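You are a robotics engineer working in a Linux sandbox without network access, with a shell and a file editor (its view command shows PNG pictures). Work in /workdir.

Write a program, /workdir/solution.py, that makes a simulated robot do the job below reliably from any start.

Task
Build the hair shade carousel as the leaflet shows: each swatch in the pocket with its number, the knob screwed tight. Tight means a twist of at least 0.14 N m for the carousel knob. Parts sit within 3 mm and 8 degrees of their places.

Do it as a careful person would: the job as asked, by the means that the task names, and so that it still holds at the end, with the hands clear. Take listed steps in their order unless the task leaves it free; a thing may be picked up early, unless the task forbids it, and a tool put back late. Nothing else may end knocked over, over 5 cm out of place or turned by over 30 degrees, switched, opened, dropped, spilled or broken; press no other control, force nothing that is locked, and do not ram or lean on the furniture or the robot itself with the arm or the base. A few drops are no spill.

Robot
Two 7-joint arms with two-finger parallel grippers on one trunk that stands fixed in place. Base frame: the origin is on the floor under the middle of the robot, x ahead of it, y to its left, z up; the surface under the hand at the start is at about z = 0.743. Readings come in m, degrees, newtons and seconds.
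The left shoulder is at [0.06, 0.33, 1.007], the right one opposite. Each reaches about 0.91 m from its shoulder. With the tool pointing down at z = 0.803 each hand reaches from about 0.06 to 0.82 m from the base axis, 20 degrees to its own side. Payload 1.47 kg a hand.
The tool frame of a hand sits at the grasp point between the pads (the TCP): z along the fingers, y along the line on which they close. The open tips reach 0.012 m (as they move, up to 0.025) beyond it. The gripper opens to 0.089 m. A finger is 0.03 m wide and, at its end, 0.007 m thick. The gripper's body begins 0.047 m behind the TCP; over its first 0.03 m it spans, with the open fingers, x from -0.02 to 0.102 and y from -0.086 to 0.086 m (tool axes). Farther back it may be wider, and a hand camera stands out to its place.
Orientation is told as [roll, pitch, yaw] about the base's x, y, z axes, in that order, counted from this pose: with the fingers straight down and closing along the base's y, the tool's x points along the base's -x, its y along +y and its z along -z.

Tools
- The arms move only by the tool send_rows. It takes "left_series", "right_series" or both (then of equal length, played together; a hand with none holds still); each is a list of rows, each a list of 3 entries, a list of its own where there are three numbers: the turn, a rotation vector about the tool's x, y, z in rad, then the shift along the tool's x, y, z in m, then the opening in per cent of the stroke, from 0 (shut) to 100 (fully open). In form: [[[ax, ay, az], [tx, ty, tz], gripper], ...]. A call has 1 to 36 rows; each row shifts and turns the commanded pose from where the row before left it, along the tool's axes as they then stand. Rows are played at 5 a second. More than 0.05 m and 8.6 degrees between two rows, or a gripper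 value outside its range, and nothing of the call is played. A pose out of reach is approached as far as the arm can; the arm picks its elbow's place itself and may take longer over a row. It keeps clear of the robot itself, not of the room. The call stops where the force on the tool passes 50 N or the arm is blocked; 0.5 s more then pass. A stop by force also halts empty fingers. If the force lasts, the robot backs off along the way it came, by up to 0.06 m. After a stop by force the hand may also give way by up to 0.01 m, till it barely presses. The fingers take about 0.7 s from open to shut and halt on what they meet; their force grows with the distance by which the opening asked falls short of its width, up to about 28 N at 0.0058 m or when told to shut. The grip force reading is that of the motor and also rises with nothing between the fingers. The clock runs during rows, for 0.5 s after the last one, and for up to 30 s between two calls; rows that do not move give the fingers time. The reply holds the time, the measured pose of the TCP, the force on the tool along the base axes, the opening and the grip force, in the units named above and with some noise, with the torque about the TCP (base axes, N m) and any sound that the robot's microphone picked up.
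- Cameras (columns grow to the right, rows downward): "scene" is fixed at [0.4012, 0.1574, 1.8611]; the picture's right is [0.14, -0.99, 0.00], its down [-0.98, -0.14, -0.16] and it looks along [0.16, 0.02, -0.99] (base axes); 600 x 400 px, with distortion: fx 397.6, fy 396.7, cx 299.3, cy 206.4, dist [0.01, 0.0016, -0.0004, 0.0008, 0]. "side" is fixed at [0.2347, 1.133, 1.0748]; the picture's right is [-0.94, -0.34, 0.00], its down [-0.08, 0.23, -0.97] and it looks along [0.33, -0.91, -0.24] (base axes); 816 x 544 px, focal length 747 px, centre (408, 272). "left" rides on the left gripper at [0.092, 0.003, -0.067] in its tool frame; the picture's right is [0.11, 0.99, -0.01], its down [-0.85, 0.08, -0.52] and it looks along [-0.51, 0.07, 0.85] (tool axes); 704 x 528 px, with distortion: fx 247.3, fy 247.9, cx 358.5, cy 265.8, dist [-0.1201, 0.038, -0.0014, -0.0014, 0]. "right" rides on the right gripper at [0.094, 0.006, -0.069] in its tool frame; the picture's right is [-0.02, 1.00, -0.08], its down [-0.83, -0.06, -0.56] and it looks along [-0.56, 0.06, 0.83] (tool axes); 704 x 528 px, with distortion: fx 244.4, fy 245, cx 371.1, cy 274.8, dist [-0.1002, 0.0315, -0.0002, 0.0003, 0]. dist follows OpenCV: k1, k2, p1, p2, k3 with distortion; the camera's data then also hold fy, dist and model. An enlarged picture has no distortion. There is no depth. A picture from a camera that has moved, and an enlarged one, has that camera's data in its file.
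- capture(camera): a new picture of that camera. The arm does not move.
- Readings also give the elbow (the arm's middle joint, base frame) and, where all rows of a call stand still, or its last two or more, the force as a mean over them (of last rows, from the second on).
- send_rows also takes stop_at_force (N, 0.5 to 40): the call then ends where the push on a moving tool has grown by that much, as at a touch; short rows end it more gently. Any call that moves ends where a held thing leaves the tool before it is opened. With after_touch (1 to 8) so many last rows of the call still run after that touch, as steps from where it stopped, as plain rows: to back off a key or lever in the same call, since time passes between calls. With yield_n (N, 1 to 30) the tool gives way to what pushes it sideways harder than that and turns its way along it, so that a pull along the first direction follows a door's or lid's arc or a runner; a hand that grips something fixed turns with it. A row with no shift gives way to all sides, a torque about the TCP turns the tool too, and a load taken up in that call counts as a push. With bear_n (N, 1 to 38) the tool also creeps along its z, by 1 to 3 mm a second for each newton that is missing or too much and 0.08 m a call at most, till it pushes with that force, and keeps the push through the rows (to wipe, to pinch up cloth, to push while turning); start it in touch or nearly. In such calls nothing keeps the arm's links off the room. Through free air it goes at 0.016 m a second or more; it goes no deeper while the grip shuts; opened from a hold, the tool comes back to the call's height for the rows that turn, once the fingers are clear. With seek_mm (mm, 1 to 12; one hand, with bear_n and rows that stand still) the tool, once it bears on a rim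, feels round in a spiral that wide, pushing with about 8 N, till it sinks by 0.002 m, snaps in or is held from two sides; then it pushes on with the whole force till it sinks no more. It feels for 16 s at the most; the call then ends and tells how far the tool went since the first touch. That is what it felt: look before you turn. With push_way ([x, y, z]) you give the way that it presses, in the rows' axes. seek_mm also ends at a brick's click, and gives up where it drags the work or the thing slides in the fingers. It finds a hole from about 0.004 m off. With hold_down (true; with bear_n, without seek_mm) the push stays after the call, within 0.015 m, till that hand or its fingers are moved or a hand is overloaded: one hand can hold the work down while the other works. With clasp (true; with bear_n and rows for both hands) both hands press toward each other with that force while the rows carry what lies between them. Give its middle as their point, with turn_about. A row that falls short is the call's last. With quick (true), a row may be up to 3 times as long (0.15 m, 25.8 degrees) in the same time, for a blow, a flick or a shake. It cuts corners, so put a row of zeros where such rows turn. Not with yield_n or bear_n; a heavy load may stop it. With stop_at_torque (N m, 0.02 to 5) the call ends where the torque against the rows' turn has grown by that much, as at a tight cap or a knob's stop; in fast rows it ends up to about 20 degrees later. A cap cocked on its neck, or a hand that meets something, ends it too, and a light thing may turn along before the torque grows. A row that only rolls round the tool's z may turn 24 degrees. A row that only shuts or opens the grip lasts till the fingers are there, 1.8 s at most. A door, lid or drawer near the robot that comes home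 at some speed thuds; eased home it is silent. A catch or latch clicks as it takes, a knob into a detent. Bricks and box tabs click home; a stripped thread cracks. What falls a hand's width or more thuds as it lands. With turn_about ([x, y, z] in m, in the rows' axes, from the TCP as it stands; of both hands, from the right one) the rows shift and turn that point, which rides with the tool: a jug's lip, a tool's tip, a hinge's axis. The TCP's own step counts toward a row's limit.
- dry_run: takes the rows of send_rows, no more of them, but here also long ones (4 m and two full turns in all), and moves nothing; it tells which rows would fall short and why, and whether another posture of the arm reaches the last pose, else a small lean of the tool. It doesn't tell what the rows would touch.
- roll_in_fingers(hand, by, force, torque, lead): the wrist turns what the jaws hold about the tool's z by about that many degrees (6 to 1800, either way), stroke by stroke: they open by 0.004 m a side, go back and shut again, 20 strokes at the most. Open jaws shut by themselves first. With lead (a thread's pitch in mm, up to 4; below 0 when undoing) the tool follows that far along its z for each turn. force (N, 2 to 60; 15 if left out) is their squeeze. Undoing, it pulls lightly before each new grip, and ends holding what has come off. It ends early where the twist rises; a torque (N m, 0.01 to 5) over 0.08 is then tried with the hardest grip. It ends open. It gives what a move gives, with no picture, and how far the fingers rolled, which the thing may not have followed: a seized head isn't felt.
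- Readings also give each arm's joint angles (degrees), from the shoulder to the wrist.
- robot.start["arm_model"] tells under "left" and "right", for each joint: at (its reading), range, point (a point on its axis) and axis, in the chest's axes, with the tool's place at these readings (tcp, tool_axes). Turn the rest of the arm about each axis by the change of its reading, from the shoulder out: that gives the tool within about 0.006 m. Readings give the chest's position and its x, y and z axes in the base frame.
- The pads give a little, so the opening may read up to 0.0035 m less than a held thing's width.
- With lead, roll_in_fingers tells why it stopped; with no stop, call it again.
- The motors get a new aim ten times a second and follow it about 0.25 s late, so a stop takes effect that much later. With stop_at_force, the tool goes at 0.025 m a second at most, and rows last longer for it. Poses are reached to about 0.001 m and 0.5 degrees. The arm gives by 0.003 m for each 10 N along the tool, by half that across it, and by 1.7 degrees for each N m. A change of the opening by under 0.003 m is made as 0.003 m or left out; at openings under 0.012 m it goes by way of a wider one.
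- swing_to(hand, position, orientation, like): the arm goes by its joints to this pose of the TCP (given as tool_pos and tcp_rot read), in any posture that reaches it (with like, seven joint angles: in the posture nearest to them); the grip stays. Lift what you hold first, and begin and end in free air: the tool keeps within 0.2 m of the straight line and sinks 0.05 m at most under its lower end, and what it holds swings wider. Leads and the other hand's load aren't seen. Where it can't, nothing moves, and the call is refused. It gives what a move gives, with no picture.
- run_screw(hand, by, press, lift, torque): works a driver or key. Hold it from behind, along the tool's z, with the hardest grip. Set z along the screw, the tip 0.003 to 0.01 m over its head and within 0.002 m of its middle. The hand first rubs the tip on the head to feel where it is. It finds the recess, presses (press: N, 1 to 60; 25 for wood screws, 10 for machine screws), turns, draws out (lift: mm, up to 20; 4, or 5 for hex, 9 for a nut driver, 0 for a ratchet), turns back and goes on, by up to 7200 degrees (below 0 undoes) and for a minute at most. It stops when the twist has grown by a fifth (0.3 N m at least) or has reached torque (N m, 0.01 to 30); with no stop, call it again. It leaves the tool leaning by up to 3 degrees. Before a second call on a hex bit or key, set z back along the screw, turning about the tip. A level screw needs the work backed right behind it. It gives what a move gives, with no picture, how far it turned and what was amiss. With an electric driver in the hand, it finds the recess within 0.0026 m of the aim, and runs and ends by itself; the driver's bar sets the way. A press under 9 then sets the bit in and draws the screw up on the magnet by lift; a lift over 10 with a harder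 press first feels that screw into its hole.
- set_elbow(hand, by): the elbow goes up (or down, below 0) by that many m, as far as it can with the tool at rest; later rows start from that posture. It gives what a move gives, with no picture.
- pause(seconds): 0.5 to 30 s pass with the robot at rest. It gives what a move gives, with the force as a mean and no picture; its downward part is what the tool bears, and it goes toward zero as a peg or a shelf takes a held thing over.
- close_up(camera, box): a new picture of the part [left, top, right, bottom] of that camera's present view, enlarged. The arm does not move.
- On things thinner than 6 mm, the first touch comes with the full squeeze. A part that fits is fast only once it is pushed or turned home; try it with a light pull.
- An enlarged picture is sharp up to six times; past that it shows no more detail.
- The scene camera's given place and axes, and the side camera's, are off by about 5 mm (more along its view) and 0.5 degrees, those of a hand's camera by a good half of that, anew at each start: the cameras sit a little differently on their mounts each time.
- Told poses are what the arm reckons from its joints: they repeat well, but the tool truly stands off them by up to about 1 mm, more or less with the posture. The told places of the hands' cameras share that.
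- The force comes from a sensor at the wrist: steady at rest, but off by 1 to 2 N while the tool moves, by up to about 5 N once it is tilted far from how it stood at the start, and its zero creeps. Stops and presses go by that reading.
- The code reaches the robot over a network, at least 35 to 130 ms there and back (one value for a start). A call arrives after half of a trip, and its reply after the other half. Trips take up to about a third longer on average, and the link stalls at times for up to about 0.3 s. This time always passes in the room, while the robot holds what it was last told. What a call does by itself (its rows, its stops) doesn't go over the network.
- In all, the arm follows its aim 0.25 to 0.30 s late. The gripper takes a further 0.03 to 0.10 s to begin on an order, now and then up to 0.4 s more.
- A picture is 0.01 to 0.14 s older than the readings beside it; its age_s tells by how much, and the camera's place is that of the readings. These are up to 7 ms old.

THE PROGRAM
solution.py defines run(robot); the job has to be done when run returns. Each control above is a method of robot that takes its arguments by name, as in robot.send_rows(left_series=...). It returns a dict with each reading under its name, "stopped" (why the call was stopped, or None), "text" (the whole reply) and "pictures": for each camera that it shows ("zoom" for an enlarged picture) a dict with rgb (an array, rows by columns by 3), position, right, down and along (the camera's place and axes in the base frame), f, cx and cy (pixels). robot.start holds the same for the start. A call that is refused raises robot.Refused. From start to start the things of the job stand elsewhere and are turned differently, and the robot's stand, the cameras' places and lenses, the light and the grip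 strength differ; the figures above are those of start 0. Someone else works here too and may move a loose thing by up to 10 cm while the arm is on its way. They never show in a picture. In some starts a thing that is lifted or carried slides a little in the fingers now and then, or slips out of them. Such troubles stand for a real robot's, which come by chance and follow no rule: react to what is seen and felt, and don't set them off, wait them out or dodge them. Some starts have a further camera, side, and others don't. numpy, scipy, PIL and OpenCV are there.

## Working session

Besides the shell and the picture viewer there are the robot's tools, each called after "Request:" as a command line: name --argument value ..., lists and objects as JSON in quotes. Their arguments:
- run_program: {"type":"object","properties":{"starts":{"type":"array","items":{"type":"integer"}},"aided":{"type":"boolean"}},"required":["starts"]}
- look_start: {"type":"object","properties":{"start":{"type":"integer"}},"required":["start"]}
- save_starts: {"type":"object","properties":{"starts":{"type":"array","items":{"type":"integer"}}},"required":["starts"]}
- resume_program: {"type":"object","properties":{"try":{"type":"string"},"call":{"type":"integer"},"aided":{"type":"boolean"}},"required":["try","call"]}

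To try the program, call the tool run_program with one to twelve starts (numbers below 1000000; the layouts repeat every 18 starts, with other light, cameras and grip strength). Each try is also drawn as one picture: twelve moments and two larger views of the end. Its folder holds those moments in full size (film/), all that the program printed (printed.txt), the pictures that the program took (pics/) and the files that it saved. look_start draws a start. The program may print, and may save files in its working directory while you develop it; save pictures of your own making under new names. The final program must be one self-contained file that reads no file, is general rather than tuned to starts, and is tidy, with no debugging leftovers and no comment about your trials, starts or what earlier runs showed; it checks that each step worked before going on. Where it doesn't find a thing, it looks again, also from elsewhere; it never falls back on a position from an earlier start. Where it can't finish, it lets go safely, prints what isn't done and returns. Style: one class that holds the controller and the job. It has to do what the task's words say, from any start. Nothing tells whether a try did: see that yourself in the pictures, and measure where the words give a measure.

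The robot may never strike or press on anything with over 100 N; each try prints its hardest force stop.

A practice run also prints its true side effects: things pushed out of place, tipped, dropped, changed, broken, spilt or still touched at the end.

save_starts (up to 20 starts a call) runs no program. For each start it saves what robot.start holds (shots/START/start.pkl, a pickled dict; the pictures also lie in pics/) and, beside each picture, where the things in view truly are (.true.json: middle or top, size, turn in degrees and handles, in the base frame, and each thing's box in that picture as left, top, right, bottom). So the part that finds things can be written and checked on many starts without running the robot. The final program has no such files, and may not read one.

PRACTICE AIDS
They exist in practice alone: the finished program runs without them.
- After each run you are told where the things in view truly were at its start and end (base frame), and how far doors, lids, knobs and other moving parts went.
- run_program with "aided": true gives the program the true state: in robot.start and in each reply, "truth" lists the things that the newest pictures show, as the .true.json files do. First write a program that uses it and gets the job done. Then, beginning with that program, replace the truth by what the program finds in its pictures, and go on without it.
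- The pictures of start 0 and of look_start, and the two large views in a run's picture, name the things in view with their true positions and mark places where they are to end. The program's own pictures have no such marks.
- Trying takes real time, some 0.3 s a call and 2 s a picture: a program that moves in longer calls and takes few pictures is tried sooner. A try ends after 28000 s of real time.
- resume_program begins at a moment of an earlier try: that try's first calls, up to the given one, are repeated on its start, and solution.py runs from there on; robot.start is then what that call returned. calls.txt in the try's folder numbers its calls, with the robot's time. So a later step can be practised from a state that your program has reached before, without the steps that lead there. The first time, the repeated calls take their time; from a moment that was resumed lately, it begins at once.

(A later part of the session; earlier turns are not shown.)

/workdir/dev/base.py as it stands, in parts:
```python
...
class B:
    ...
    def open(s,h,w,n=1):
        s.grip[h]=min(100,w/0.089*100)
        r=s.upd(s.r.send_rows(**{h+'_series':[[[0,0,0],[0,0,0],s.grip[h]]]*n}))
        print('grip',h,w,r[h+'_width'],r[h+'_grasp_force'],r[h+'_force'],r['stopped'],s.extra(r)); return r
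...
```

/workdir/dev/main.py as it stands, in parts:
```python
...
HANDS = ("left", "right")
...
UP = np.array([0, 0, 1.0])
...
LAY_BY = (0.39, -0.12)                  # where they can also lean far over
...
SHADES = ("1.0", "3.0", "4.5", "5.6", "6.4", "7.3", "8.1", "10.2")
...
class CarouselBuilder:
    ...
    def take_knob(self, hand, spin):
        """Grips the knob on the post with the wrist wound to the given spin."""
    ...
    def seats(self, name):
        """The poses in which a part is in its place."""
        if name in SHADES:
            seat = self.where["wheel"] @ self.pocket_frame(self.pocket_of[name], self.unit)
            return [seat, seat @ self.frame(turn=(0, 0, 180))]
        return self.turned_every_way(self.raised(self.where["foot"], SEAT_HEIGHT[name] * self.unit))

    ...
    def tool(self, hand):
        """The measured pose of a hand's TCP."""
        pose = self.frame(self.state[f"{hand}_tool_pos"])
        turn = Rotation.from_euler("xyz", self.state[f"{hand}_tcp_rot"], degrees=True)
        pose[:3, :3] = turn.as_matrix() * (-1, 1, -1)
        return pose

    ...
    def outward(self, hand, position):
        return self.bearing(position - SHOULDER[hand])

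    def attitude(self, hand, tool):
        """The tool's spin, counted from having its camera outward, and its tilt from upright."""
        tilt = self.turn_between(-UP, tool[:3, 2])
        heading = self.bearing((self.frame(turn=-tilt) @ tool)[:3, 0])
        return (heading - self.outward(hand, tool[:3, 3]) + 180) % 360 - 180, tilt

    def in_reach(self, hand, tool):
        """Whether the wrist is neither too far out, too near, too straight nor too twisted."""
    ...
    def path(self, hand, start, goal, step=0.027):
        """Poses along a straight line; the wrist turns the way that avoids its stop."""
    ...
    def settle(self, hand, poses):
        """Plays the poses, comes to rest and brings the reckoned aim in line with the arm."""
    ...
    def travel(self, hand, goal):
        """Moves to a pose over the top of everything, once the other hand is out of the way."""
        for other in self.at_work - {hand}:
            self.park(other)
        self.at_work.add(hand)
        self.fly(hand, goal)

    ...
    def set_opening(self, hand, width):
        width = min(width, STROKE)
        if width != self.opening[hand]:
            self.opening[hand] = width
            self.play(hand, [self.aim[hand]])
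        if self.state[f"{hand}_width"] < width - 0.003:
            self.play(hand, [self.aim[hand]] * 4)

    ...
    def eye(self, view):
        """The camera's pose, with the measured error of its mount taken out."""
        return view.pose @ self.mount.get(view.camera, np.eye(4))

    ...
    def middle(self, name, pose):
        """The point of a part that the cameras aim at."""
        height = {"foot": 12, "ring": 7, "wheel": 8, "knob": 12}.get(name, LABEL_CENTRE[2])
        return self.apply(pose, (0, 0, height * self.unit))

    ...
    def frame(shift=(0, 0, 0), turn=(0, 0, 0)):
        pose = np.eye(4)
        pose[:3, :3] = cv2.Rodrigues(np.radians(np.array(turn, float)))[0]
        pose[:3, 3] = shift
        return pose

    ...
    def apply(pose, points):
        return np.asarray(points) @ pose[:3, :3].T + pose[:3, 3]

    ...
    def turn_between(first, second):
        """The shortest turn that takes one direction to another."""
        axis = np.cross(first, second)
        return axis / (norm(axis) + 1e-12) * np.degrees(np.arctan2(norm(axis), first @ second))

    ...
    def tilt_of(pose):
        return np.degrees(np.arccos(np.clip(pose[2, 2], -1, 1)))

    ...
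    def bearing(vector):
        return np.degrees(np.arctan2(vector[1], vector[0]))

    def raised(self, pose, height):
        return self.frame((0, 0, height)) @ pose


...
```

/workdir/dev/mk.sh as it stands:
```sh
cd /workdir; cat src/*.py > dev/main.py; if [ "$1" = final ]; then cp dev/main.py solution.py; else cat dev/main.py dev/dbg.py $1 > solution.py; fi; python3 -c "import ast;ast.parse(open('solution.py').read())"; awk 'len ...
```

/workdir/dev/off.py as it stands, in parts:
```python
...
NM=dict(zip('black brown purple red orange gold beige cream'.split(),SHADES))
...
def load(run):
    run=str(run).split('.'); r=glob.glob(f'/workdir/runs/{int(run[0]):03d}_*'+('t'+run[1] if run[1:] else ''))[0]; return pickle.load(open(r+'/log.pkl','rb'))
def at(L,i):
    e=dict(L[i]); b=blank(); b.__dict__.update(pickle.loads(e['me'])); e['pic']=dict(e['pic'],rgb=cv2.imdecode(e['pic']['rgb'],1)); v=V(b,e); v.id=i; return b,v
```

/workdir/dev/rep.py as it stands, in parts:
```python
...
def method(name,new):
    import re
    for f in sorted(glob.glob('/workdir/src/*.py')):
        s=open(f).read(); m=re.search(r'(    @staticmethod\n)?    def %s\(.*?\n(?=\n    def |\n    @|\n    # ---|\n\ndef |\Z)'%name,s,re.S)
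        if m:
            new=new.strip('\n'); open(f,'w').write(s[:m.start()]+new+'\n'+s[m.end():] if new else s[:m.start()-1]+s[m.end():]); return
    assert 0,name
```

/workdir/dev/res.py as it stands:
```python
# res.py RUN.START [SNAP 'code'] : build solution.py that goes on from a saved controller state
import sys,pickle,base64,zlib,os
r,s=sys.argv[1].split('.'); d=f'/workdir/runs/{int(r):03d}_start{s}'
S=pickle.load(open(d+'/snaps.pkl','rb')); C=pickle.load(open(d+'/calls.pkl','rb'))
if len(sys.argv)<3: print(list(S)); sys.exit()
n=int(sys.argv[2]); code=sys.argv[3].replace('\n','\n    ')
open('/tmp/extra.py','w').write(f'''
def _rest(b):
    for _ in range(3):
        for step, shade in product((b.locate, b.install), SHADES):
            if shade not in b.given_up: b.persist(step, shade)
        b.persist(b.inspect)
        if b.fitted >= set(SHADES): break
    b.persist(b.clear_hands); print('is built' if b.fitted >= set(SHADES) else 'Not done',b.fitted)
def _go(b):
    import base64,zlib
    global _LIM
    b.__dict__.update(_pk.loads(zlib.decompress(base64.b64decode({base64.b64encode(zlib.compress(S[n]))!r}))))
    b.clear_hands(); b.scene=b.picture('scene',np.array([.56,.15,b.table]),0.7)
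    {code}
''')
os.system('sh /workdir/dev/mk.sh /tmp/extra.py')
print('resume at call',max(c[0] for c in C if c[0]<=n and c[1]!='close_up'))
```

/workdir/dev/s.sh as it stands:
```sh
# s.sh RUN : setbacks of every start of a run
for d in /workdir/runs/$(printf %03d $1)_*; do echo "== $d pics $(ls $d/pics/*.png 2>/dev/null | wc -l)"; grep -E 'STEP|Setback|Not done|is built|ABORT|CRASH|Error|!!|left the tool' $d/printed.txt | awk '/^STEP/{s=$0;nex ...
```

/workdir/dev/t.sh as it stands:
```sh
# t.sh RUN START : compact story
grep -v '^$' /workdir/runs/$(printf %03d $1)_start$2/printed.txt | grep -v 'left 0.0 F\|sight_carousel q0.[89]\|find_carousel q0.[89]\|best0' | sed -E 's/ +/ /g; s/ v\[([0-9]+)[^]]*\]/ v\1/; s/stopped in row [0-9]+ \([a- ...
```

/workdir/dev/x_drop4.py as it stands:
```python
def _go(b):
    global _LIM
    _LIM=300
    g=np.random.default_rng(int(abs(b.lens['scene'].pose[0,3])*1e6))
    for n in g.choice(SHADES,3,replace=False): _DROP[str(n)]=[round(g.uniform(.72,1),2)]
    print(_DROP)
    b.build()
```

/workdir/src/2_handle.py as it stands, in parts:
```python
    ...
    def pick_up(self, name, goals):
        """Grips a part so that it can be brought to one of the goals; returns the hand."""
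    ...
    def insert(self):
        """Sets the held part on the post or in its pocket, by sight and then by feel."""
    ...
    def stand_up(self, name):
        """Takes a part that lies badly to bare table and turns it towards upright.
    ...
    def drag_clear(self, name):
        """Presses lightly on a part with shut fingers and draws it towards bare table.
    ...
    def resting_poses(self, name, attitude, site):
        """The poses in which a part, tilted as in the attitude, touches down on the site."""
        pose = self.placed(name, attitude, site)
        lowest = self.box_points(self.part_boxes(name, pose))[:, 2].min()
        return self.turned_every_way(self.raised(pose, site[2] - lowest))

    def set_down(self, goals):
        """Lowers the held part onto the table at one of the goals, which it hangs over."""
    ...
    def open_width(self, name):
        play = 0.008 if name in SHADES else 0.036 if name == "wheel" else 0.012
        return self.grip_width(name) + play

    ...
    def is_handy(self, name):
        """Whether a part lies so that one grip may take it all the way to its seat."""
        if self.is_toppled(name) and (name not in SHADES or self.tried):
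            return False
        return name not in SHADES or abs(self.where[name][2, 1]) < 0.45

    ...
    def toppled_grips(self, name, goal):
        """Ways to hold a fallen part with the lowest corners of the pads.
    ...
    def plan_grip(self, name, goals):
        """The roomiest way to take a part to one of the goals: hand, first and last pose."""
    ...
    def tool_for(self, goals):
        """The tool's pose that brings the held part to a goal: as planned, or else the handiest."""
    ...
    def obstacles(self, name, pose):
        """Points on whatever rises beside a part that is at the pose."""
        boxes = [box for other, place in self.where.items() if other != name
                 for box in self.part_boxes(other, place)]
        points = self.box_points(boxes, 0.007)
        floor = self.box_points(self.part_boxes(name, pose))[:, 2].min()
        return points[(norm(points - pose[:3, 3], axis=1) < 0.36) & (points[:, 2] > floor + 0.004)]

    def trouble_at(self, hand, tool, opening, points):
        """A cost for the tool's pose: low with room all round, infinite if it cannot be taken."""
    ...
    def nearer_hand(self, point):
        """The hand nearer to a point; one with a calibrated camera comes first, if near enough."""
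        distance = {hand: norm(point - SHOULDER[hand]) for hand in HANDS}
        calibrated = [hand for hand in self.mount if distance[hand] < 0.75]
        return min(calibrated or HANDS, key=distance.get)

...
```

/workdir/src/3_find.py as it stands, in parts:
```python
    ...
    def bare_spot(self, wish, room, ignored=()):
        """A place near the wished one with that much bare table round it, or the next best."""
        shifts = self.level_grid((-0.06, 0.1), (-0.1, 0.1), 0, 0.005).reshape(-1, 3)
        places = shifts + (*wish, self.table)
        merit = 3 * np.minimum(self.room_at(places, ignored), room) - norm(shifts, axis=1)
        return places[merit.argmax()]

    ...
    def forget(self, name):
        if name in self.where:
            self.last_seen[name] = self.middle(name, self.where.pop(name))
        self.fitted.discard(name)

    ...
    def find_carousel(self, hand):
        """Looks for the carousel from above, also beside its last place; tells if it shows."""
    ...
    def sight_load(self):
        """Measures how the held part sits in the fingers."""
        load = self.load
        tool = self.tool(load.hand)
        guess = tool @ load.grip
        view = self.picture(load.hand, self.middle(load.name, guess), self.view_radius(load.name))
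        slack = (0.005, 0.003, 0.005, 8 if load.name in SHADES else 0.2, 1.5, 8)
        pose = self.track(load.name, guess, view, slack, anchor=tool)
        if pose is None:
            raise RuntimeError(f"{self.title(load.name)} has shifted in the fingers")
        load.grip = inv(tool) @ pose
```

```bash
cd /workdir; python3 - <<'E'
import sys; sys.path.insert(0,'dev'); from rep import *
method('stand_up','''    def stand_up(self, name):
        """Takes a part that lies badly to bare table and turns it towards upright.

        Where there is no room for that turn, it is laid down crosswise to the right arm, and a
        little on edge so that it settles flat, to be turned from there. Where there is no room
        for the fingers either, room is made.
        """
        pose, site = self.where[name], self.bare_spot(LAY_BY, 0.12, [name])
        turn = self.turn_between(pose[:3, 2], UP)
        if name not in SHADES:
            turn *= 75 / max(norm(turn), 75)
        goals = self.resting_poses(name, self.frame(turn=turn) @ pose, site)
        if (name in SHADES and not self.is_handy(name)) or not self.plan_grip(name, goals):
            swing = self.outward("right", site) - 90 - self.bearing(pose[:3, 2])
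            lying = self.frame(turn=(0, 0, swing)) @ pose @ self.frame(turn=(0, 0, -25))
            goals = self.resting_poses(name, lying, site + 0.012 * UP)[:1]
        if len(self.tried) < 4 and self.plan_grip(name, goals):
            hand = self.pick_up(name, goals)
            self.travel(hand, self.raised(self.tool_for(goals), 0.025))
            self.set_down(goals)
        elif name in SHADES and self.is_under_wheel(name):
            self.lift_carousel_off(name)
        else:
            self.drag_clear(name)
        self.forget(name)

    def is_under_wheel(self, name):
        x, y, z = self.middle(name, self.where[name]) - self.where["wheel"][:3, 3]
        return z < 0 and np.hypot(x, y) < 0.115

    def lift_carousel_off(self, shade):
        """Carries the carousel by its knob away from a swatch that lies under its rim."""
        centre = self.where["foot"][:3, 3]
        away = (centre - self.middle(shade, self.where[shade]))[:2]
        site = self.bare_spot(centre[:2] + 0.08 * away / norm(away), 0.09, ["wheel"])
        hand = self.nearer_hand(centre)
        self.set_opening(hand, self.open_width("knob"))
        grip = self.take_knob(hand, 0)
        end = self.frame((*(site - centre)[:2], 0)) @ grip
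        for pose in (self.raised(grip, 0.006), self.raised(end, 0.006), end):
            self.settle(hand, self.path(hand, self.aim[hand], pose, 0.004))
        self.set_opening(hand, self.open_width("knob"))
        self.find_carousel(hand)
''')
E
python3 dev/res.py 40.46
```

```text
[0, 17, 47, 82, 107, 228, 243, 254, 266, 292, 316, 340, 364, 388, 412, 436, 460, 484, 507, 519, 579, 601, 622, 634, 744, 818, 839, 861, 868, 894, 918, 942, 966]
```

```bash
cd /workdir; python3 dev/res.py 40.46 868 "_rest(b)"; sed -i 's/^    b.clear_hands(); b.scene/    b.dragged=[]; b.clear_hands(); b.scene/' solution.py
```

```text
1772 dev/main.py
resume at call 867
```

Request:
resume_program --try "040_start46" --call 867 --aided true

```text
start 46: the program ran to its end; ended at 3117 s after 88 calls; force stops 0; side effects: none; picture: runs/041_start46/film.png
truly, at the start (base frame, m): carousel foot middle [0.61, 0.131, 0.782], turned 33.0 degrees; bearing ring middle [0.626, 0.594, 0.754], turned 68.0 degrees; shade wheel middle [0.732, 0.532, 0.765], turned 39.0 degrees; black hair swatch middle [0.59, -0.076, 0.787], turned -113.0 degrees; brown hair swatch middle [0.693, -0.142, 0.787], turned -90.0 degrees; purple hair swatch middle [0.513, -0.052, 0.787], turned 90.0 degrees; red hair swatch middle [0.583, -0.173, 0.787], turned -110.0 degrees; orange hair swatch middle [0.539, -0.137, 0.787], turned 76.0 degrees; gold hair swatch middle [0.621, -0.169, 0.787], turned 86.0 degrees; beige hair swatch middle [0.666, -0.092, 0.787], turned 85.0 degrees; cream hair swatch middle [0.71, -0.219, 0.787], turned -88.0 degrees; carousel knob middle [0.551, 0.496, 0.759], turned 29.0 degrees; swatch tray middle [0.621, -0.131, 0.753], turned -97.0 degrees
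truly, at the end (base frame, m): carousel foot middle [0.426, 0.197, 0.782], turned 32.0 degrees; bearing ring middle [0.426, 0.197, 0.771], turned 38.0 degrees; shade wheel middle [0.426, 0.197, 0.792], turned 0.0 degrees; black hair swatch middle [0.427, 0.139, 0.819], turned 0.0 degrees; brown hair swatch middle [0.467, 0.156, 0.819], turned -135.0 degrees; purple hair swatch middle [0.484, 0.197, 0.819], turned -90.0 degrees; red hair swatch middle [0.467, 0.237, 0.819], turned -45.0 degrees; orange hair swatch middle [0.426, 0.254, 0.819], turned 180.0 degrees; gold hair swatch middle [0.386, 0.237, 0.819], turned 45.0 degrees; beige hair swatch middle [0.369, 0.197, 0.819], turned 90.0 degrees; cream hair swatch middle [0.386, 0.156, 0.819], turned -45.0 degrees; carousel knob middle [0.426, 0.197, 0.819], turned -22.0 degrees
```

```bash
cd /workdir; cp -r src dev/src_v8; sed 's/g.uniform(.72,1)/g.uniform(.2,1)/; s/_LIM=300/_LIM=330/' dev/x_drop4.py > dev/x_drop5.py; sh dev/mk.sh dev/x_drop5.py
```

```text
1772 dev/main.py
```

Request:
run_program --starts '[51,52,53,56,59,63]' --aided true

```text
start 51: the program ran to its end; ended at 1472 s after 553 calls; force stops 0; side effects: none; picture: runs/042_start51/film.png
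truly, at the start (base frame, m): carousel foot middle [0.654, 0.055, 0.784], turned 1.0 degrees; bearing ring middle [0.582, 0.398, 0.754], turned -11.0 degrees; shade wheel middle [0.702, 0.318, 0.766], turned -18.0 degrees; black hair swatch middle [0.512, -0.296, 0.789], turned -104.0 degrees; brown hair swatch middle [0.543, -0.169, 0.789], turned 56.0 degrees; purple hair swatch middle [0.584, -0.246, 0.789], turned 59.0 degrees; red hair swatch middle [0.556, -0.336, 0.789], turned -125.0 degrees; orange hair swatch middle [0.691, -0.354, 0.789], turned -108.0 degrees; gold hair swatch middle [0.7, -0.295, 0.789], turned 63.0 degrees; beige hair swatch middle [0.628, -0.334, 0.789], turned -120.0 degrees; cream hair swatch middle [0.668, -0.19, 0.789], turned 67.0 degrees; carousel knob middle [0.535, 0.311, 0.76], turned -144.0 degrees; swatch tray middle [0.624, -0.28, 0.754], turned -107.0 degrees
truly, at the end (base frame, m): carousel foot middle [0.449, 0.121, 0.784], turned 1.0 degrees; bearing ring middle [0.449, 0.121, 0.773], turned -46.0 degrees; shade wheel middle [0.45, 0.121, 0.795], turned -44.0 degrees; black hair swatch middle [0.408, 0.077, 0.824], turned -44.0 degrees; brown hair swatch middle [0.451, 0.06, 0.824], turned -179.0 degrees; purple hair swatch middle [0.493, 0.079, 0.824], turned 46.0 degrees; red hair swatch middle [0.51, 0.122, 0.824], turned -89.0 degrees; orange hair swatch middle [0.492, 0.164, 0.824], turned -44.0 degrees; gold hair swatch middle [0.449, 0.181, 0.824], turned -179.0 degrees; beige hair swatch middle [0.406, 0.163, 0.824], turned 46.0 degrees; cream hair swatch middle [0.389, 0.12, 0.824], turned -89.0 degrees; carousel knob middle [0.449, 0.121, 0.823], turned 154.0 degrees

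start 52: the program ran to its end; ended at 3067 s after 1054 calls; force stops 0; side effects: none; picture: runs/042_start52/film.png
truly, at the start (base frame, m): carousel foot middle [0.726, 0.227, 0.788], turned -100.0 degrees; bearing ring middle [0.623, 0.656, 0.757], turned 64.0 degrees; shade wheel middle [0.764, 0.577, 0.769], turned -29.0 degrees; black hair swatch middle [0.75, -0.099, 0.793], turned -79.0 degrees; brown hair swatch middle [0.688, -0.036, 0.793], turned -91.0 degrees; purple hair swatch middle [0.634, -0.216, 0.793], turned -107.0 degrees; red hair swatch middle [0.64, -0.093, 0.793], turned -92.0 degrees; orange hair swatch middle [0.715, -0.123, 0.793], turned 77.0 degrees; gold hair swatch middle [0.556, -0.045, 0.793], turned 78.0 degrees; beige hair swatch middle [0.573, -0.14, 0.793], turned 88.0 degrees; cream hair swatch middle [0.753, -0.203, 0.793], turned 84.0 degrees; carousel knob middle [0.602, 0.552, 0.763], turned -67.0 degrees
truly, at the end (base frame, m): carousel foot middle [0.449, 0.12, 0.788], turned -131.0 degrees; bearing ring middle [0.449, 0.12, 0.776], turned 6.0 degrees; shade wheel middle [0.448, 0.12, 0.798], turned -75.0 degrees; black hair swatch middle [0.389, 0.104, 0.828], turned -75.0 degrees; brown hair swatch middle [0.417, 0.067, 0.828], turned -30.0 degrees; purple hair swatch middle [0.464, 0.061, 0.828], turned 15.0 degrees; red hair swatch middle [0.501, 0.09, 0.828], turned -120.0 degrees; orange hair swatch middle [0.507, 0.136, 0.828], turned 105.0 degrees; gold hair swatch middle [0.479, 0.174, 0.828], turned 150.0 degrees; beige hair swatch middle [0.432, 0.18, 0.828], turned -165.0 degrees; cream hair swatch middle [0.395, 0.151, 0.828], turned 59.0 degrees; carousel knob middle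 [0.449, 0.12, 0.827], turned -128.0 degrees

start 53: the program ran to its end; ended at 1897 s after 708 calls; force stops 0; side effects: none; picture: runs/042_start53/film.png
truly, at the start (base frame, m): carousel foot middle [0.63, 0.191, 0.789], turned -138.0 degrees; bearing ring middle [0.48, 0.559, 0.756], turned 12.0 degrees; shade wheel middle [0.643, 0.56, 0.768], turned -48.0 degrees; black hair swatch middle [0.62, -0.234, 0.794], turned -87.0 degrees; brown hair swatch middle [0.563, -0.149, 0.794], turned 86.0 degrees; purple hair swatch middle [0.554, -0.035, 0.794], turned 77.0 degrees; red hair swatch middle [0.677, -0.08, 0.794], turned 99.0 degrees; orange hair swatch middle [0.684, -0.186, 0.794], turned -98.0 degrees; gold hair swatch middle [0.758, -0.253, 0.794], turned 90.0 degrees; beige hair swatch middle [0.759, -0.143, 0.794], turned 82.0 degrees; cream hair swatch middle [0.623, -0.123, 0.794], turned 82.0 degrees; carousel knob middle [0.507, 0.457, 0.762], turned 93.0 degrees; swatch tray middle [0.656, -0.155, 0.756], turned -98.0 degrees
truly, at the end (base frame, m): carousel foot middle [0.417, 0.108, 0.789], turned -169.0 degrees; bearing ring middle [0.417, 0.107, 0.777], turned -50.0 degrees; shade wheel middle [0.417, 0.107, 0.8], turned -92.0 degrees; black hair swatch middle [0.352, 0.11, 0.832], turned 88.0 degrees; brown hair swatch middle [0.369, 0.063, 0.832], turned 133.0 degrees; purple hair swatch middle [0.414, 0.042, 0.832], turned 178.0 degrees; red hair swatch middle [0.462, 0.059, 0.832], turned 43.0 degrees; orange hair swatch middle [0.483, 0.105, 0.832], turned 88.0 degrees; gold hair swatch middle [0.465, 0.152, 0.832], turned 133.0 degrees; beige hair swatch middle [0.419, 0.173, 0.832], turned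 178.0 degrees; cream hair swatch middle [0.373, 0.156, 0.832], turned -137.0 degrees; carousel knob middle [0.417, 0.108, 0.831], turned 28.0 degrees

start 56: the program ran to its end; ended at 1529 s after 562 calls; force stops 0; side effects: none; picture: runs/042_start56/film.png
truly, at the start (base frame, m): carousel foot middle [0.682, 0.179, 0.774], turned 61.0 degrees; bearing ring middle [0.664, 0.617, 0.744], turned -105.0 degrees; shade wheel middle [0.74, 0.508, 0.756], turned 29.0 degrees; black hair swatch middle [0.752, -0.14, 0.779], turned 100.0 degrees; brown hair swatch middle [0.824, -0.196, 0.779], turned -75.0 degrees; purple hair swatch middle [0.595, -0.163, 0.779], turned 104.0 degrees; red hair swatch middle [0.66, -0.113, 0.779], turned -74.0 degrees; orange hair swatch middle [0.69, -0.194, 0.779], turned 100.0 degrees; gold hair swatch middle [0.584, -0.076, 0.779], turned -70.0 degrees; beige hair swatch middle [0.72, -0.068, 0.779], turned 98.0 degrees; cream hair swatch middle [0.787, -0.102, 0.779], turned -71.0 degrees; carousel knob middle [0.605, 0.544, 0.75], turned 75.0 degrees; swatch tray middle [0.71, -0.138, 0.744], turned -83.0 degrees
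truly, at the end (base frame, m): carousel foot middle [0.449, 0.12, 0.774], turned 60.0 degrees; bearing ring middle [0.449, 0.12, 0.763], turned -111.0 degrees; shade wheel middle [0.449, 0.119, 0.785], turned 0.0 degrees; black hair swatch middle [0.449, 0.058, 0.814], turned -180.0 degrees; brown hair swatch middle [0.492, 0.076, 0.814], turned 45.0 degrees; purple hair swatch middle [0.51, 0.12, 0.814], turned 90.0 degrees; red hair swatch middle [0.492, 0.162, 0.814], turned -45.0 degrees; orange hair swatch middle [0.449, 0.18, 0.814], turned 0.0 degrees; gold hair swatch middle [0.406, 0.163, 0.814], turned -135.0 degrees; beige hair swatch middle [0.388, 0.119, 0.814], turned 90.0 degrees; cream hair swatch middle [0.406, 0.076, 0.814], turned -45.0 degrees; carousel knob middle [0.449, 0.12, 0.813], turned 130.0 degrees

start 59: the program ran to its end; ended at 1675 s after 626 calls; force stops 0; side effects: none; picture: runs/042_start59/film.png
truly, at the start (base frame, m): carousel foot middle [0.667, 0.086, 0.784], turned 55.0 degrees; bearing ring middle [0.641, 0.41, 0.752], turned 17.0 degrees; shade wheel middle [0.792, 0.418, 0.764], turned -147.0 degrees; black hair swatch middle [0.603, -0.248, 0.789], turned -97.0 degrees; brown hair swatch middle [0.577, -0.156, 0.789], turned 107.0 degrees; purple hair swatch middle [0.722, -0.243, 0.789], turned 88.0 degrees; red hair swatch middle [0.776, -0.317, 0.789], turned -87.0 degrees; orange hair swatch middle [0.773, -0.204, 0.789], turned -97.0 degrees; gold hair swatch middle [0.655, -0.29, 0.789], turned -93.0 degrees; beige hair swatch middle [0.706, -0.159, 0.789], turned -82.0 degrees; cream hair swatch middle [0.674, -0.18, 0.789], turned -81.0 degrees; carousel knob middle [0.677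, 0.329, 0.758], turned -43.0 degrees; swatch tray middle [0.693, -0.216, 0.752], turned -92.0 degrees
truly, at the end (base frame, m): carousel foot middle [0.46, 0.119, 0.784], turned 58.0 degrees; bearing ring middle [0.459, 0.119, 0.772], turned -26.0 degrees; shade wheel middle [0.46, 0.119, 0.794], turned 179.0 degrees; black hair swatch middle [0.461, 0.182, 0.824], turned -1.0 degrees; brown hair swatch middle [0.417, 0.165, 0.824], turned -136.0 degrees; purple hair swatch middle [0.398, 0.121, 0.824], turned 89.0 degrees; red hair swatch middle [0.415, 0.076, 0.824], turned -46.0 degrees; orange hair swatch middle [0.458, 0.057, 0.824], turned -1.0 degrees; gold hair swatch middle [0.503, 0.074, 0.824], turned -137.0 degrees; beige hair swatch middle [0.522, 0.117, 0.824], turned -91.0 degrees; cream hair swatch middle [0.505, 0.163, 0.824], turned -47.0 degrees; carousel knob middle [0.46, 0.119, 0.823], turned -81.0 degrees

start 63: the program ran to its end; ended at 3460 s after 1041 calls; force stops 0; side effects: none; picture: runs/042_start63/film.png
truly, at the start (base frame, m): carousel foot middle [0.7, 0.193, 0.778], turned -160.0 degrees; bearing ring middle [0.567, 0.515, 0.745], turned 125.0 degrees; shade wheel middle [0.717, 0.488, 0.758], turned 131.0 degrees; black hair swatch middle [0.688, -0.236, 0.783], turned 82.0 degrees; brown hair swatch middle [0.627, -0.173, 0.783], turned 82.0 degrees; purple hair swatch middle [0.749, -0.18, 0.783], turned -99.0 degrees; red hair swatch middle [0.749, -0.298, 0.783], turned 82.0 degrees; orange hair swatch middle [0.527, -0.211, 0.783], turned 76.0 degrees; gold hair swatch middle [0.571, -0.085, 0.783], turned -100.0 degrees; beige hair swatch middle [0.676, -0.134, 0.783], turned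 68.0 degrees; cream hair swatch middle [0.605, -0.303, 0.783], turned 68.0 degrees; carousel knob middle [0.611, 0.405, 0.751], turned -68.0 degrees; swatch tray middle [0.66, -0.205, 0.744], turned -98.0 degrees
truly, at the end (base frame, m): carousel foot middle [0.447, 0.121, 0.778], turned 169.0 degrees; bearing ring middle [0.447, 0.121, 0.766], turned 67.0 degrees; shade wheel middle [0.447, 0.122, 0.789], turned 89.0 degrees; black hair swatch middle [0.513, 0.121, 0.821], turned 89.0 degrees; brown hair swatch middle [0.494, 0.168, 0.821], turned 134.0 degrees; purple hair swatch middle [0.448, 0.188, 0.821], turned -1.0 degrees; red hair swatch middle [0.401, 0.169, 0.821], turned -136.0 degrees; orange hair swatch middle [0.381, 0.123, 0.821], turned -91.0 degrees; gold hair swatch middle [0.4, 0.076, 0.821], turned -46.0 degrees; beige hair swatch middle [0.446, 0.056, 0.821], turned 179.0 degrees; cream hair swatch middle [0.493, 0.075, 0.821], turned 44.0 degrees; carousel knob middle [0.447, 0.121, 0.82], turned 106.0 degrees
```

```bash
cd /workdir; sh dev/s.sh 42 90 | grep -v 'thud\|clear_hands'; ls runs/042_start63
```

```text
== /workdir/runs/042_start51 pics 143
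STEP install 1.0 call 271 t 838.5 cpu 254
Setback: swatch 1.0 slipped out of the fingers
STEP install 8.1 call 440 t 1193.8 cpu 286
Setback: swatch 8.1 slipped out of the fingers
STEP install 10.2 call 493 t 1312.7 cpu 302
Setback: swatch 10.2 slipped out of the fingers
The carousel is built; the knob bore a twist of 0.23 N m.
== /workdir/runs/042_start52 pics 282
STEP install 3.0 call 266 t 743.4 cpu 147
Setback: swatch 3.0 slipped out of the fingers
      2 Setback: the fingers met something on the way to swatch 3.0
  !! 404 right hand out of reach, approached as far as the arm can row 21 (row 21: joint 3
  !! 406 right hand out of reach, approached as far as the arm can row 2 (row 2: joint 3, 
  stop 465 stopped in row 4 (right hand): the held thing left the tool; the commanded pose
Setback: swatch 3.0 slipped out of the fingers
  stop 640 stopped in row 15 (right hand): the held thing left the tool; the commanded pos
Setback: swatch 3.0 slipped out of the fingers
  !! 746 right hand out of reach, approached as far as the arm can row 15 (row 15: the arm
  stop 771 stopped in row 15 (right hand): the held thing left the tool; the commanded pos
Setback: swatch 3.0 slipped out of the fingers
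STEP install 4.5 call 846 t 2581.7 cpu 695
Setback: swatch 4.5 slipped out of the fingers
STEP install 7.3 call 949 t 2820.7 cpu 730
Setback: swatch 7.3 slipped out of the fingers
The carousel is built; the knob bore a twist of 0.24 N m.
== /workdir/runs/042_start53 pics 179
STEP install 1.0 call 272 t 767.0 cpu 141
Setback: swatch 1.0 slipped out of the fingers
STEP install 6.4 call 419 t 1108.6 cpu 195
Setback: swatch 6.4 slipped out of the fingers
STEP install 7.3 call 532 t 1421.4 cpu 257
Setback: swatch 7.3 slipped out of the fingers
The carousel is built; the knob bore a twist of 0.23 N m.
== /workdir/runs/042_start56 pics 139
STEP install ring call 48 t 148.5 cpu 50
  stop 67 stopped in row 10 (left hand): the held thing left the tool; the commanded pose 
Setback: the ring slipped out of the fingers
STEP install 3.0 call 292 t 810.3 cpu 151
Setback: swatch 3.0 slipped out of the fingers
STEP install 5.6 call 368 t 1011.3 cpu 196
Setback: swatch 5.6 slipped out of the fingers
STEP install 6.4 call 419 t 1139.2 cpu 229
Setback: swatch 6.4 slipped out of the fingers
The carousel is built; the knob bore a twist of 0.36 N m.
== /workdir/runs/042_start59 pics 155
STEP install 1.0 call 232 t 623.3 cpu 125
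Setback: swatch 1.0 slipped out of the fingers
STEP install 6.4 call 352 t 890.7 cpu 171
Setback: swatch 6.4 slipped out of the fingers
STEP install 8.1 call 435 t 1108.5 cpu 211
Setback: swatch 8.1 slipped out of the fingers
  !! 485 right hand out of reach, approached as far as the arm can row 21 (row 21: joint 3
  !! 487 right hand out of reach, approached as far as the arm can row 2 (row 2: joint 3, 
The carousel is built; the knob bore a twist of 0.31 N m.
== /workdir/runs/042_start63 pics 252
STEP set_out foot call 19 t 81.9 cpu 46
Setback: the foot is not where it was expected
STEP install 6.4 call 374 t 1431.6 cpu 142
Setback: swatch 6.4 slipped out of the fingers
Setback: swatch 6.4 has not gone home
  stop 757 stopped in row 35 (left hand): the held thing left the tool; the commanded pose
Setback: swatch 6.4 slipped out of the fingers
STEP install 8.1 call 861 t 2982.3 cpu 477
Setback: swatch 8.1 slipped out of the fingers
STEP install 10.2 call 979 t 3301.6 cpu 540
Setback: swatch 10.2 slipped out of the fingers
The carousel is built; the knob bore a twist of 0.23 N m.
calls.pkl
calls.txt
film
film.png
log.pkl
pics
printed.txt
snaps.pkl
solution.py
```

```bash
cd /workdir; sh dev/t.sh 42 63 | sed -n '/STEP install 6.4/,/STEP install 7.3/p' | grep -v 'fit [^6]' | grep -v 'survey_labels q0.[0-6]' | cut -c1-88 | head -50; echo; sh dev/t.sh 42 52 | sed -n '/STEP install 3.0/,/STEP install 4.5/p' | grep -v 'fit [^3]' | grep -v 'survey_labels\|!!' | cut -c1-88 | head -50
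```

```text
STEP install 6.4 call 374 t 1431.6 cpu 142
 plan 6.4 right spin -28 lean 0 [-7. -0. 69.4]
 fit 6.4 v82 look_again q0.98 [ 527.7 -210.9 740.3] tilt 0.2 ERR [0.7 0. 1.3] ttilt 0
 plan 6.4 right spin -29 lean 0 [-7. 0. 69.4]
 fit 6.4 v83 look_again q0.99 [ 527.9 -210.8 740.4] tilt 0.2 ERR [0.9 0.1 1.3] ttilt 0
 FORCED DROP 6.4 [415.7 27.1 951.1]
 !! 389 heard thud
Setback: swatch 6.4 slipped out of the fingers
 fit 6.4 v86 survey_labels q0.99 [409.7 -41.3 747. ] tilt 88.1 ERR [-0.8 -2. 0.4] ttilt 
 fit 6.4 v87 best1 q0.90 [411.3 -41.2 745.3] tilt 88.0 ERR [ 0.9 -1.9 -1.1] ttilt 88
 plan 6.4 left spin -35 lean 0 [ -0. -24.8 30.8]
 lower 428 left 7.0 F [-0.4, -1.1, -0.9] w 0.0107
 fit 6.4 v94 survey_labels q0.91 [362.8 -96.1 742.1] tilt 92.9 ERR [ 0.7 -0.5 -0.2] ttil
 plan 6.4 right spin 99 lean 42 [23.7 -0.1 68.9]
 lower 451 left 2.4 F [0.3, -1.1, 1.3] w 0.034
 fit 6.4 v101 sight_load q0.99 [ 376.4 -119.1 758.7] tilt 3.1 ERR [-0.4 0.4 0.6] ttilt 1
 lower 459 left 20.6 F [0.2, -0.1, 1.1] w 0.0279
 fit 6.4 v102 survey_labels q0.87 [ 373.5 -126.8 746.7] tilt 92.7 ERR [ 0.7 -3.3 4.7] tt
 fit 6.4 v103 best1 q0.88 [ 373.3 -121.5 742.2] tilt 92.3 ERR [1.4 0.9 0.4] ttilt 92
 plan 6.4 left spin -92 lean 50 [-22.8 0. 43.4]
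 fit 6.4 v109 sight_load q0.94 [ 374.8 -121.3 759.5] tilt 5.2 ERR [0.4 1.3 0.2] ttilt 3
 lower 490 left 20.5 F [2.1, 0.1, 2.7] w 0.0244
 fit 6.4 v110 survey_labels q0.82 [ 375.9 -118.2 740.8] tilt 92.9 ERR [ 0.2 0.2 -1.4] tt
 fit 6.4 v111 best1 q0.95 [ 376.4 -119.3 742. ] tilt 92.4 ERR [ 0.3 -0.8 0.2] ttilt 92
 plan 6.4 left spin -55 lean 0 [-19.8 0.1 29.2]
 lower 513 left 0.9 F [0.9, -0.2, 0.2] w 0.0336
 lower 521 left 9.0 F [0.0, -0.9, -1.1] w 0.0244
 plan 6.4 right spin 96 lean 42 [23.7 0. 68.9]
 lower 544 left 2.4 F [0.6, -0.6, 1.1] w 0.0336
 fit 6.4 v124 sight_load q0.99 [ 375.7 -119.9 758.4] tilt 3.2 ERR [-0.1 -0.6 0.3] ttilt 
 lower 552 left 20.4 F [0.6, -0.6, 1.3] w 0.0279
 fit 6.4 v125 survey_labels q0.71 [ 371.5 -127. 746.1] tilt 91.6 ERR [ 0.4 -2.8 4.9] tti
 plan 6.4 left spin -95 lean 50 [22.7 -0.8 38.3]
 fit 6.4 v132 sight_load q0.92 [ 377.9 -119.8 758.6] tilt 6.8 ERR [-1.3 -0.8 0.2] ttilt 
 lower 587 left 20.1 F [-0.1, -2.4, -1.9] w 0.0244
Setback: swatch 6.4 has not gone home
 fit 6.4 v134 survey_labels q0.91 [ 371.7 -125.5 746.7] tilt 93.4 ERR [ 1.2 -3.7 4.1] tt
 fit 6.4 v135 best1 q0.95 [ 372.2 -120.9 741.3] tilt 92.2 ERR [ 1.8 0.4 -0.4] ttilt 92
 plan 6.4 left spin -123 lean 42 [23.8 -0.1 61.2]
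 lower 616 left 2.8 F [0.2, -1.5, -1.2] w 0.034
 fit 6.4 v141 sight_load q0.99 [ 376.9 -119.3 758.9] tilt 4.6 ERR [-1.5 -1.3 0.7] ttilt 
 lower 626 left 20.4 F [-0.2, -2.5, -1.8] w 0.0275
 fit 6.4 v142 survey_labels q0.91 [ 369.2 -124.7 747. ] tilt 92.8 ERR [ 0.8 -3.8 4.8] tt
 fit 6.4 v143 best1 q0.91 [ 369.9 -120.1 741.7] tilt 91.3 ERR [1.6 0.5 0.7] ttilt 92
 plan 6.4 left spin -124 lean 42 [-23.6 0.2 62. ]
 fit 6.4 v149 sight_load q0.98 [ 376.4 -119.8 758.4] tilt 5.9 ERR [-2.1 -0.2 0.1] ttilt 
 lower 661 left 20.2 F [0.3, -2.8, -2.0] w 0.0279
 fit 6.4 v150 survey_labels q0.89 [ 374.5 -123.8 746.5] tilt 92.9 ERR [ 1. -4.2 4.2] tti
 fit 6.4 v151 best1 q0.89 [ 374.4 -119.4 742.2] tilt 92.8 ERR [ 1. -0.6 0.1] ttilt 92
 plan 6.4 left spin -124 lean 42 [-23.7 -0.1 61.4]

STEP install 3.0 call 266 t 743.4 cpu 147
 plan 3.0 right spin -25 lean 0 [ 7. -0. 64.7]
 fit 3.0 v61 look_again q1.00 [688.8 -35.4 753.6] tilt 0.2 ERR [0.9 0.5 1.4] ttilt 0
 FORCED DROP 3.0 [486.9 35.1 950.3]
Setback: swatch 3.0 slipped out of the fingers
 fit 3.0 v64 best1 q0.71 [536.8 29.7 758.9] tilt 88.8 ERR [-0.2 -0.6 -1.2] ttilt 89
 plan 3.0 left spin -70 lean 15 [-11.1 20.3 33.7]
 lower 305 left 6.3 F [-0.6, 0.4, 1.9] w 0.0317
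Setback: the fingers met something on the way to swatch 3.0
 fit 3.0 v80 best1 q0.92 [536.2 29.8 759.1] tilt 88.9 ERR [-0.9 -0.4 -1.1] ttilt 89
 plan 3.0 left spin -71 lean 0 [-9.8 17.7 28.2]
 lower 349 left 6.3 F [-0.7, 0.0, 1.9] w 0.0317
Setback: the fingers met something on the way to swatch 3.0
 fit 3.0 v96 best1 q0.72 [536.2 30. 759.2] tilt 89.1 ERR [-0.7 -0.2 -1.2] ttilt 89
 plan 3.0 left spin -72 lean 15 [-12.2 22. 14.8]
 lower 400 left 10.9 F [-0.2, -0.2, 0.5] w 0.0099
 fit 3.0 v104 best1 q0.93 [ 395.4 -101.1 754.8] tilt 92.1 ERR [ 0. -0.1 1.3] ttilt 92
 plan 3.0 right spin 107 lean 42 [-24.1 -0.2 64.6]
 lower 428 left 1.7 F [-0.4, -1.2, 0.4] w 0.0317
 fit 3.0 v111 sight_load q0.99 [ 410.9 -121.5 772.5] tilt 4.9 ERR [-0.1 0.3 1.2] ttilt 1
 lower 437 left 22.0 F [-0.7, -1.0, 0.2] w 0.0261
 fit 3.0 v113 best1 q0.94 [ 408.5 -119.5 755.1] tilt 92.0 ERR [ 0.5 -1. 1.7] ttilt 92
 plan 3.0 right spin 109 lean 42 [-24.1 -0.1 64.6]
 lower 462 left 1.2 F [-0.5, -0.9, 0.5] w 0.0317
 stop 465  the held thing left the tool; the commanded pose is now the
Setback: swatch 3.0 slipped out of the fingers
 fit 3.0 v122 best1 q0.91 [ 410.3 -121.5 754.8] tilt 93.2 ERR [ 0.8 -0.4 0.5] ttilt 92
 plan 3.0 right spin 109 lean 42 [-24.2 -0.3 64.1]
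 lower 493 left 2.7 F [-1.0, -1.1, 0.7] w 0.0317
 fit 3.0 v129 sight_load q0.99 [ 411.9 -121.2 772.3] tilt 3.2 ERR [0.2 0.3 1. ] ttilt 1
 lower 502 left 21.9 F [-1.0, -1.4, 0.2] w 0.0261
 plan 3.0 right spin 108 lean 42 [24.1 -0.8 64.3]
 lower 528 left 1.9 F [-1.2, -0.6, 0.9] w 0.0317
 fit 3.0 v138 sight_load q0.99 [ 411. -121.3 772.5] tilt 3.8 ERR [-0.6 0.9 1.2] ttilt 1
 lower 538 left 21.9 F [-0.4, -0.8, 0.5] w 0.0261
 fit 3.0 v140 best1 q0.95 [ 409. -118.9 754.7] tilt 92.1 ERR [ 0.1 -0.4 1.3] ttilt 92
 plan 3.0 right spin 109 lean 42 [-24.1 -0.1 64.6]
 lower 563 left 1.4 F [-1.0, -0.9, 0.4] w 0.032
 fit 3.0 v147 sight_load q0.98 [ 411.5 -120.7 771.7] tilt 4.7 ERR [0.3 0.8 1.3] ttilt 0
 lower 573 left 21.9 F [-1.3, -0.8, 0.7] w 0.0261
 fit 3.0 v149 best1 q0.94 [ 409.6 -120. 754.9] tilt 92.1 ERR [ 0.2 -0.9 1.4] ttilt 92
 plan 3.0 right spin 109 lean 42 [-24.1 -0.1 64.6]
 lower 598 left 1.4 F [-1.3, -1.4, 0.1] w 0.0323
 fit 3.0 v156 sight_load q0.99 [ 409.4 -119.6 772.8] tilt 0.7 ERR [ 0.5 -0.1 1.6] ttilt 
 lower 608 left 22.4 F [-0.6, -0.9, 0.5] w 0.0261
 plan 3.0 right spin -82 lean 0 [ 7. 0. 64.7]
 fit 3.0 v166 look_again q0.98 [ 409.2 -120. 749.4] tilt 0.2 ERR [ 0.4 -0. 2.2] ttilt 0
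 stop 640  the held thing left the tool; the commanded pose is now th
Setback: swatch 3.0 slipped out of the fingers
 fit 3.0 v171 best1 q0.88 [ 398.6 -123.7 758. ] tilt 87.9 ERR [-0.7 -1. -0.5] ttilt 88
```

```bash
cd /workdir/dev; cat > r3.py <<'E'
from off import *
import collections
for run,i,name in (('42.63',100,'6.4'),('42.52',110,'3.0')):
    L,F=load(run); b,v=at(L,i); pose=[f for f in F if f[0]==name and f[1][0]<=i and f[4]>.8][-1][3]; b.where[name]=pose; op=b.open_width(name)
    pickle.dump((L[i],pose,name),open(f'r3_{run}.pkl','wb'))
    def why(hand,tool,points):
        if not norm(b.attitude(hand,tool)[1])<53: return 'lean'
        if not (b.in_reach(hand,tool) and b.in_reach(hand,b.raised(tool,.11))): return 'reach'
        return 'hit' if b.trouble_at(hand,tool,op,points)==np.inf else 'ok'
    here=b.obstacles(name,pose); there=b.obstacles(name,b.seats(name)[0]); c=collections.Counter()
    for hand in HANDS:
        for grip,a in b.toppled_grips(name,np.eye(4)):
            for k,g in enumerate(b.seats(name)):
                w=why(hand,g@inv(pose)@grip,there)
                if w!='lean': c[hand[0],k,why(hand,grip,here),w]+=1
    print(run,dict(c))
    W=dict(b.where); o=[]
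    for t in range(0,360,30):
        M=W['foot']@b.frame(turn=(0,0,-t))@inv(W['foot']); b.where={k:(M@p if k in b.fitted else p) for k,p in W.items()}
        p=b.plan_grip(name,b.seats(name)); o.append(f"{b.bearing(b.seats(name)[0][:3,3]-W['foot'][:3,3]):.0f}:{p[0][0] if p else '-'}")
    print(*o)
E
python3 r3.py
```

```text
42.63 {('l', 0, 'reach', 'reach'): 10, ('l', 1, 'reach', 'hit'): 10, ('r', 0, 'ok', 'reach'): 7, ('r', 1, 'ok', 'reach'): 5, ('r', 1, 'ok', 'hit'): 2, ('r', 0, 'hit', 'reach'): 3, ('r', 1, 'hit', 'hit'): 2, ('r', 1, 'hit', 'reach'): 1}
179:- 149:- 119:- 89:- 59:- 29:- -1:- -31:r -61:- -91:- -121:- -151:-
42.52 {('l', 0, 'reach', 'hit'): 3, ('l', 1, 'reach', 'ok'): 10, ('l', 0, 'reach', 'ok'): 7, ('r', 0, 'ok', 'reach'): 10, ('r', 1, 'ok', 'reach'): 10}
-119:- -149:- -179:r 151:r 121:r 91:- 61:- 31:- 1:r -29:r -59:r -89:-
```

```bash
cd /workdir/dev; cat > r4.py <<'E'
from off import *
import os
for d in sorted(glob.glob('/workdir/runs/0[34]*'))+sorted(glob.glob('/workdir/runs/02[4-9]*')):
    if not os.path.exists(d+'/log.pkl'): continue
    L,F=pickle.load(open(d+'/log.pkl','rb')); o=[]
    for k,f in enumerate(F):
        if f[0] in SHADES and L[f[1][0]]['by']=='sight_load' and f[3][2,3]<.8:
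            T=[t for t in L[f[1][0]]['truth'] or [] if NM.get(t['name'].split()[0])==f[0]]
            nx=[g for g in F[k+1:] if g[0]==f[0] and g[4]>.7][:1]
            o.append(f"[{np.degrees(f[3][2,0]):.0f},{np.degrees(f[3][2,1]):.0f} t{T[0]['tilt'] if T else '?'} {'UP' if nx and nx[0][3][2,2]>.9 else 'x'}]")
    if o: print(d[-11:],*o)
E
python3 r4.py
```

```text
038_start41 [-0,-1 t1 UP] [-2,0 t2 UP] [-4,-1 t1 UP]
038_start42 [1,-0 t1 UP]
038_start43 [3,0 t1 x]
040_start46 [-4,1 t1 x] [5,-0 t1 x] [-2,-1 t2 UP]
040_start47 [0,0 t1 UP]
040_start49 [3,0 t1 x]
042_start52 [-5,1 t1 x] [-3,-0 t1 x] [4,-0 t1 x] [-5,0 t0 x] [1,-0 t1 UP] [5,0 t0 x] [2,-1 t1 UP]
042_start53 [-0,0 t0 UP] [4,-1 t1 x]
042_start59 [4,1 t1 UP] [-0,-0 t1 UP]
042_start63 [3,0 t1 x] [-5,0 t3 x] [3,1 t1 x] [7,-0 t1 x] [5,1 t1 x] [-6,0 t1 x] [-5,1 t1 x] [5,-1 t1 x] [0,-0 t0 UP] [-1,-1 t2 UP]
025_start20 [-0,1 t1 UP]
```

```bash
cd /workdir; python3 - <<'E'
import sys; sys.path.insert(0,'dev'); from rep import *
rep('''        """Measures how the held part sits in the fingers."""
''','''        """Measures how the held part sits in the fingers.

        A part that is held aslant faces the camera squarely, which then cannot judge its pitch.
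        """
''')
rep("""        slack = (0.005, 0.003, 0.005, 8 if load.name in SHADES else 0.2, 1.5, 8)
""","""        pitch = 1.5 if abs(load.grip[2, 2]) > 0.82 else 0.1
        slack = (0.005, 0.003, 0.005, 8 if load.name in SHADES else 0.2, pitch, 8)
""")
E
cd dev; cat > r5.py <<'E'
from off import *
for d in sorted(glob.glob('/workdir/runs/04[02]*')):
    L,F=pickle.load(open(d+'/log.pkl','rb')); o=[]
    for i,e in enumerate(L):
        if e['by']!='sight_load': continue
        ld=pickle.loads(e['me'])['load']
        if abs(ld.grip[2,2])>.82: continue
        b,v=at(L,i); b.picture=lambda *a:v; n=b.load.name
        T=[t for t in e['truth'] or [] if NM.get(t['name'].split()[0])==n]
        try: b.sight_load()
        except RuntimeError: o.append('FAIL'); continue
        p=b.tool(b.load.hand)@b.load.grip; er=(b.apply(p,(0,0,41*b.unit))-T[0]['centre'])*1000
        o.append(f"[{b.tilt_of(p):.0f}/{T[0]['tilt']} e{norm(er[:2]):.1f}]")
    print(d[-11:],*o)
E
python3 r5.py
```

```text
040_start43 [1/1 e1.8] [0/2 e3.2]
040_start44 [2/1 e0.4] [0/1 e0.2] FAIL [0/0 e1.3] [0/7 e0.5]
040_start46 [0/0 e1.0] [1/1 e1.0] [1/1 e1.1] [1/2 e1.1]
040_start47 [0/1 e0.3] [1/1 e1.0] [1/1 e0.6] [0/4 e0.2]
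040_start49 [0/1 e1.2] [0/2 e0.8] [0/1 e0.8] [1/1 e1.0] [0/1 e0.1] [0/7 e1.1]
042_start51 [1/1 e0.7]
042_start52 [1/1 e1.0] [0/1 e0.7] [0/1 e0.2] [0/0 e1.2] [0/1 e0.4] [0/0 e1.1] [1/1 e0.8]
042_start53 [0/0 e0.8] [1/0 e0.6] [1/1 e0.2] [1/1 e0.8] [0/2 e0.5]
042_start56 [1/1 e1.1] [0/8 e2.7]
042_start59 [1/2 e1.6] [0/7 e1.5] [1/1 e0.4] [0/1 e0.8]
042_start63 [0/1 e0.9] [0/3 e0.3] [1/1 e0.8] [1/1 e0.8] [1/1 e1.2] [0/1 e0.4] [1/1 e0.5] [1/1 e1.0] [0/0 e0.9] [1/2 e1.0] [1/1 e0.1]
```

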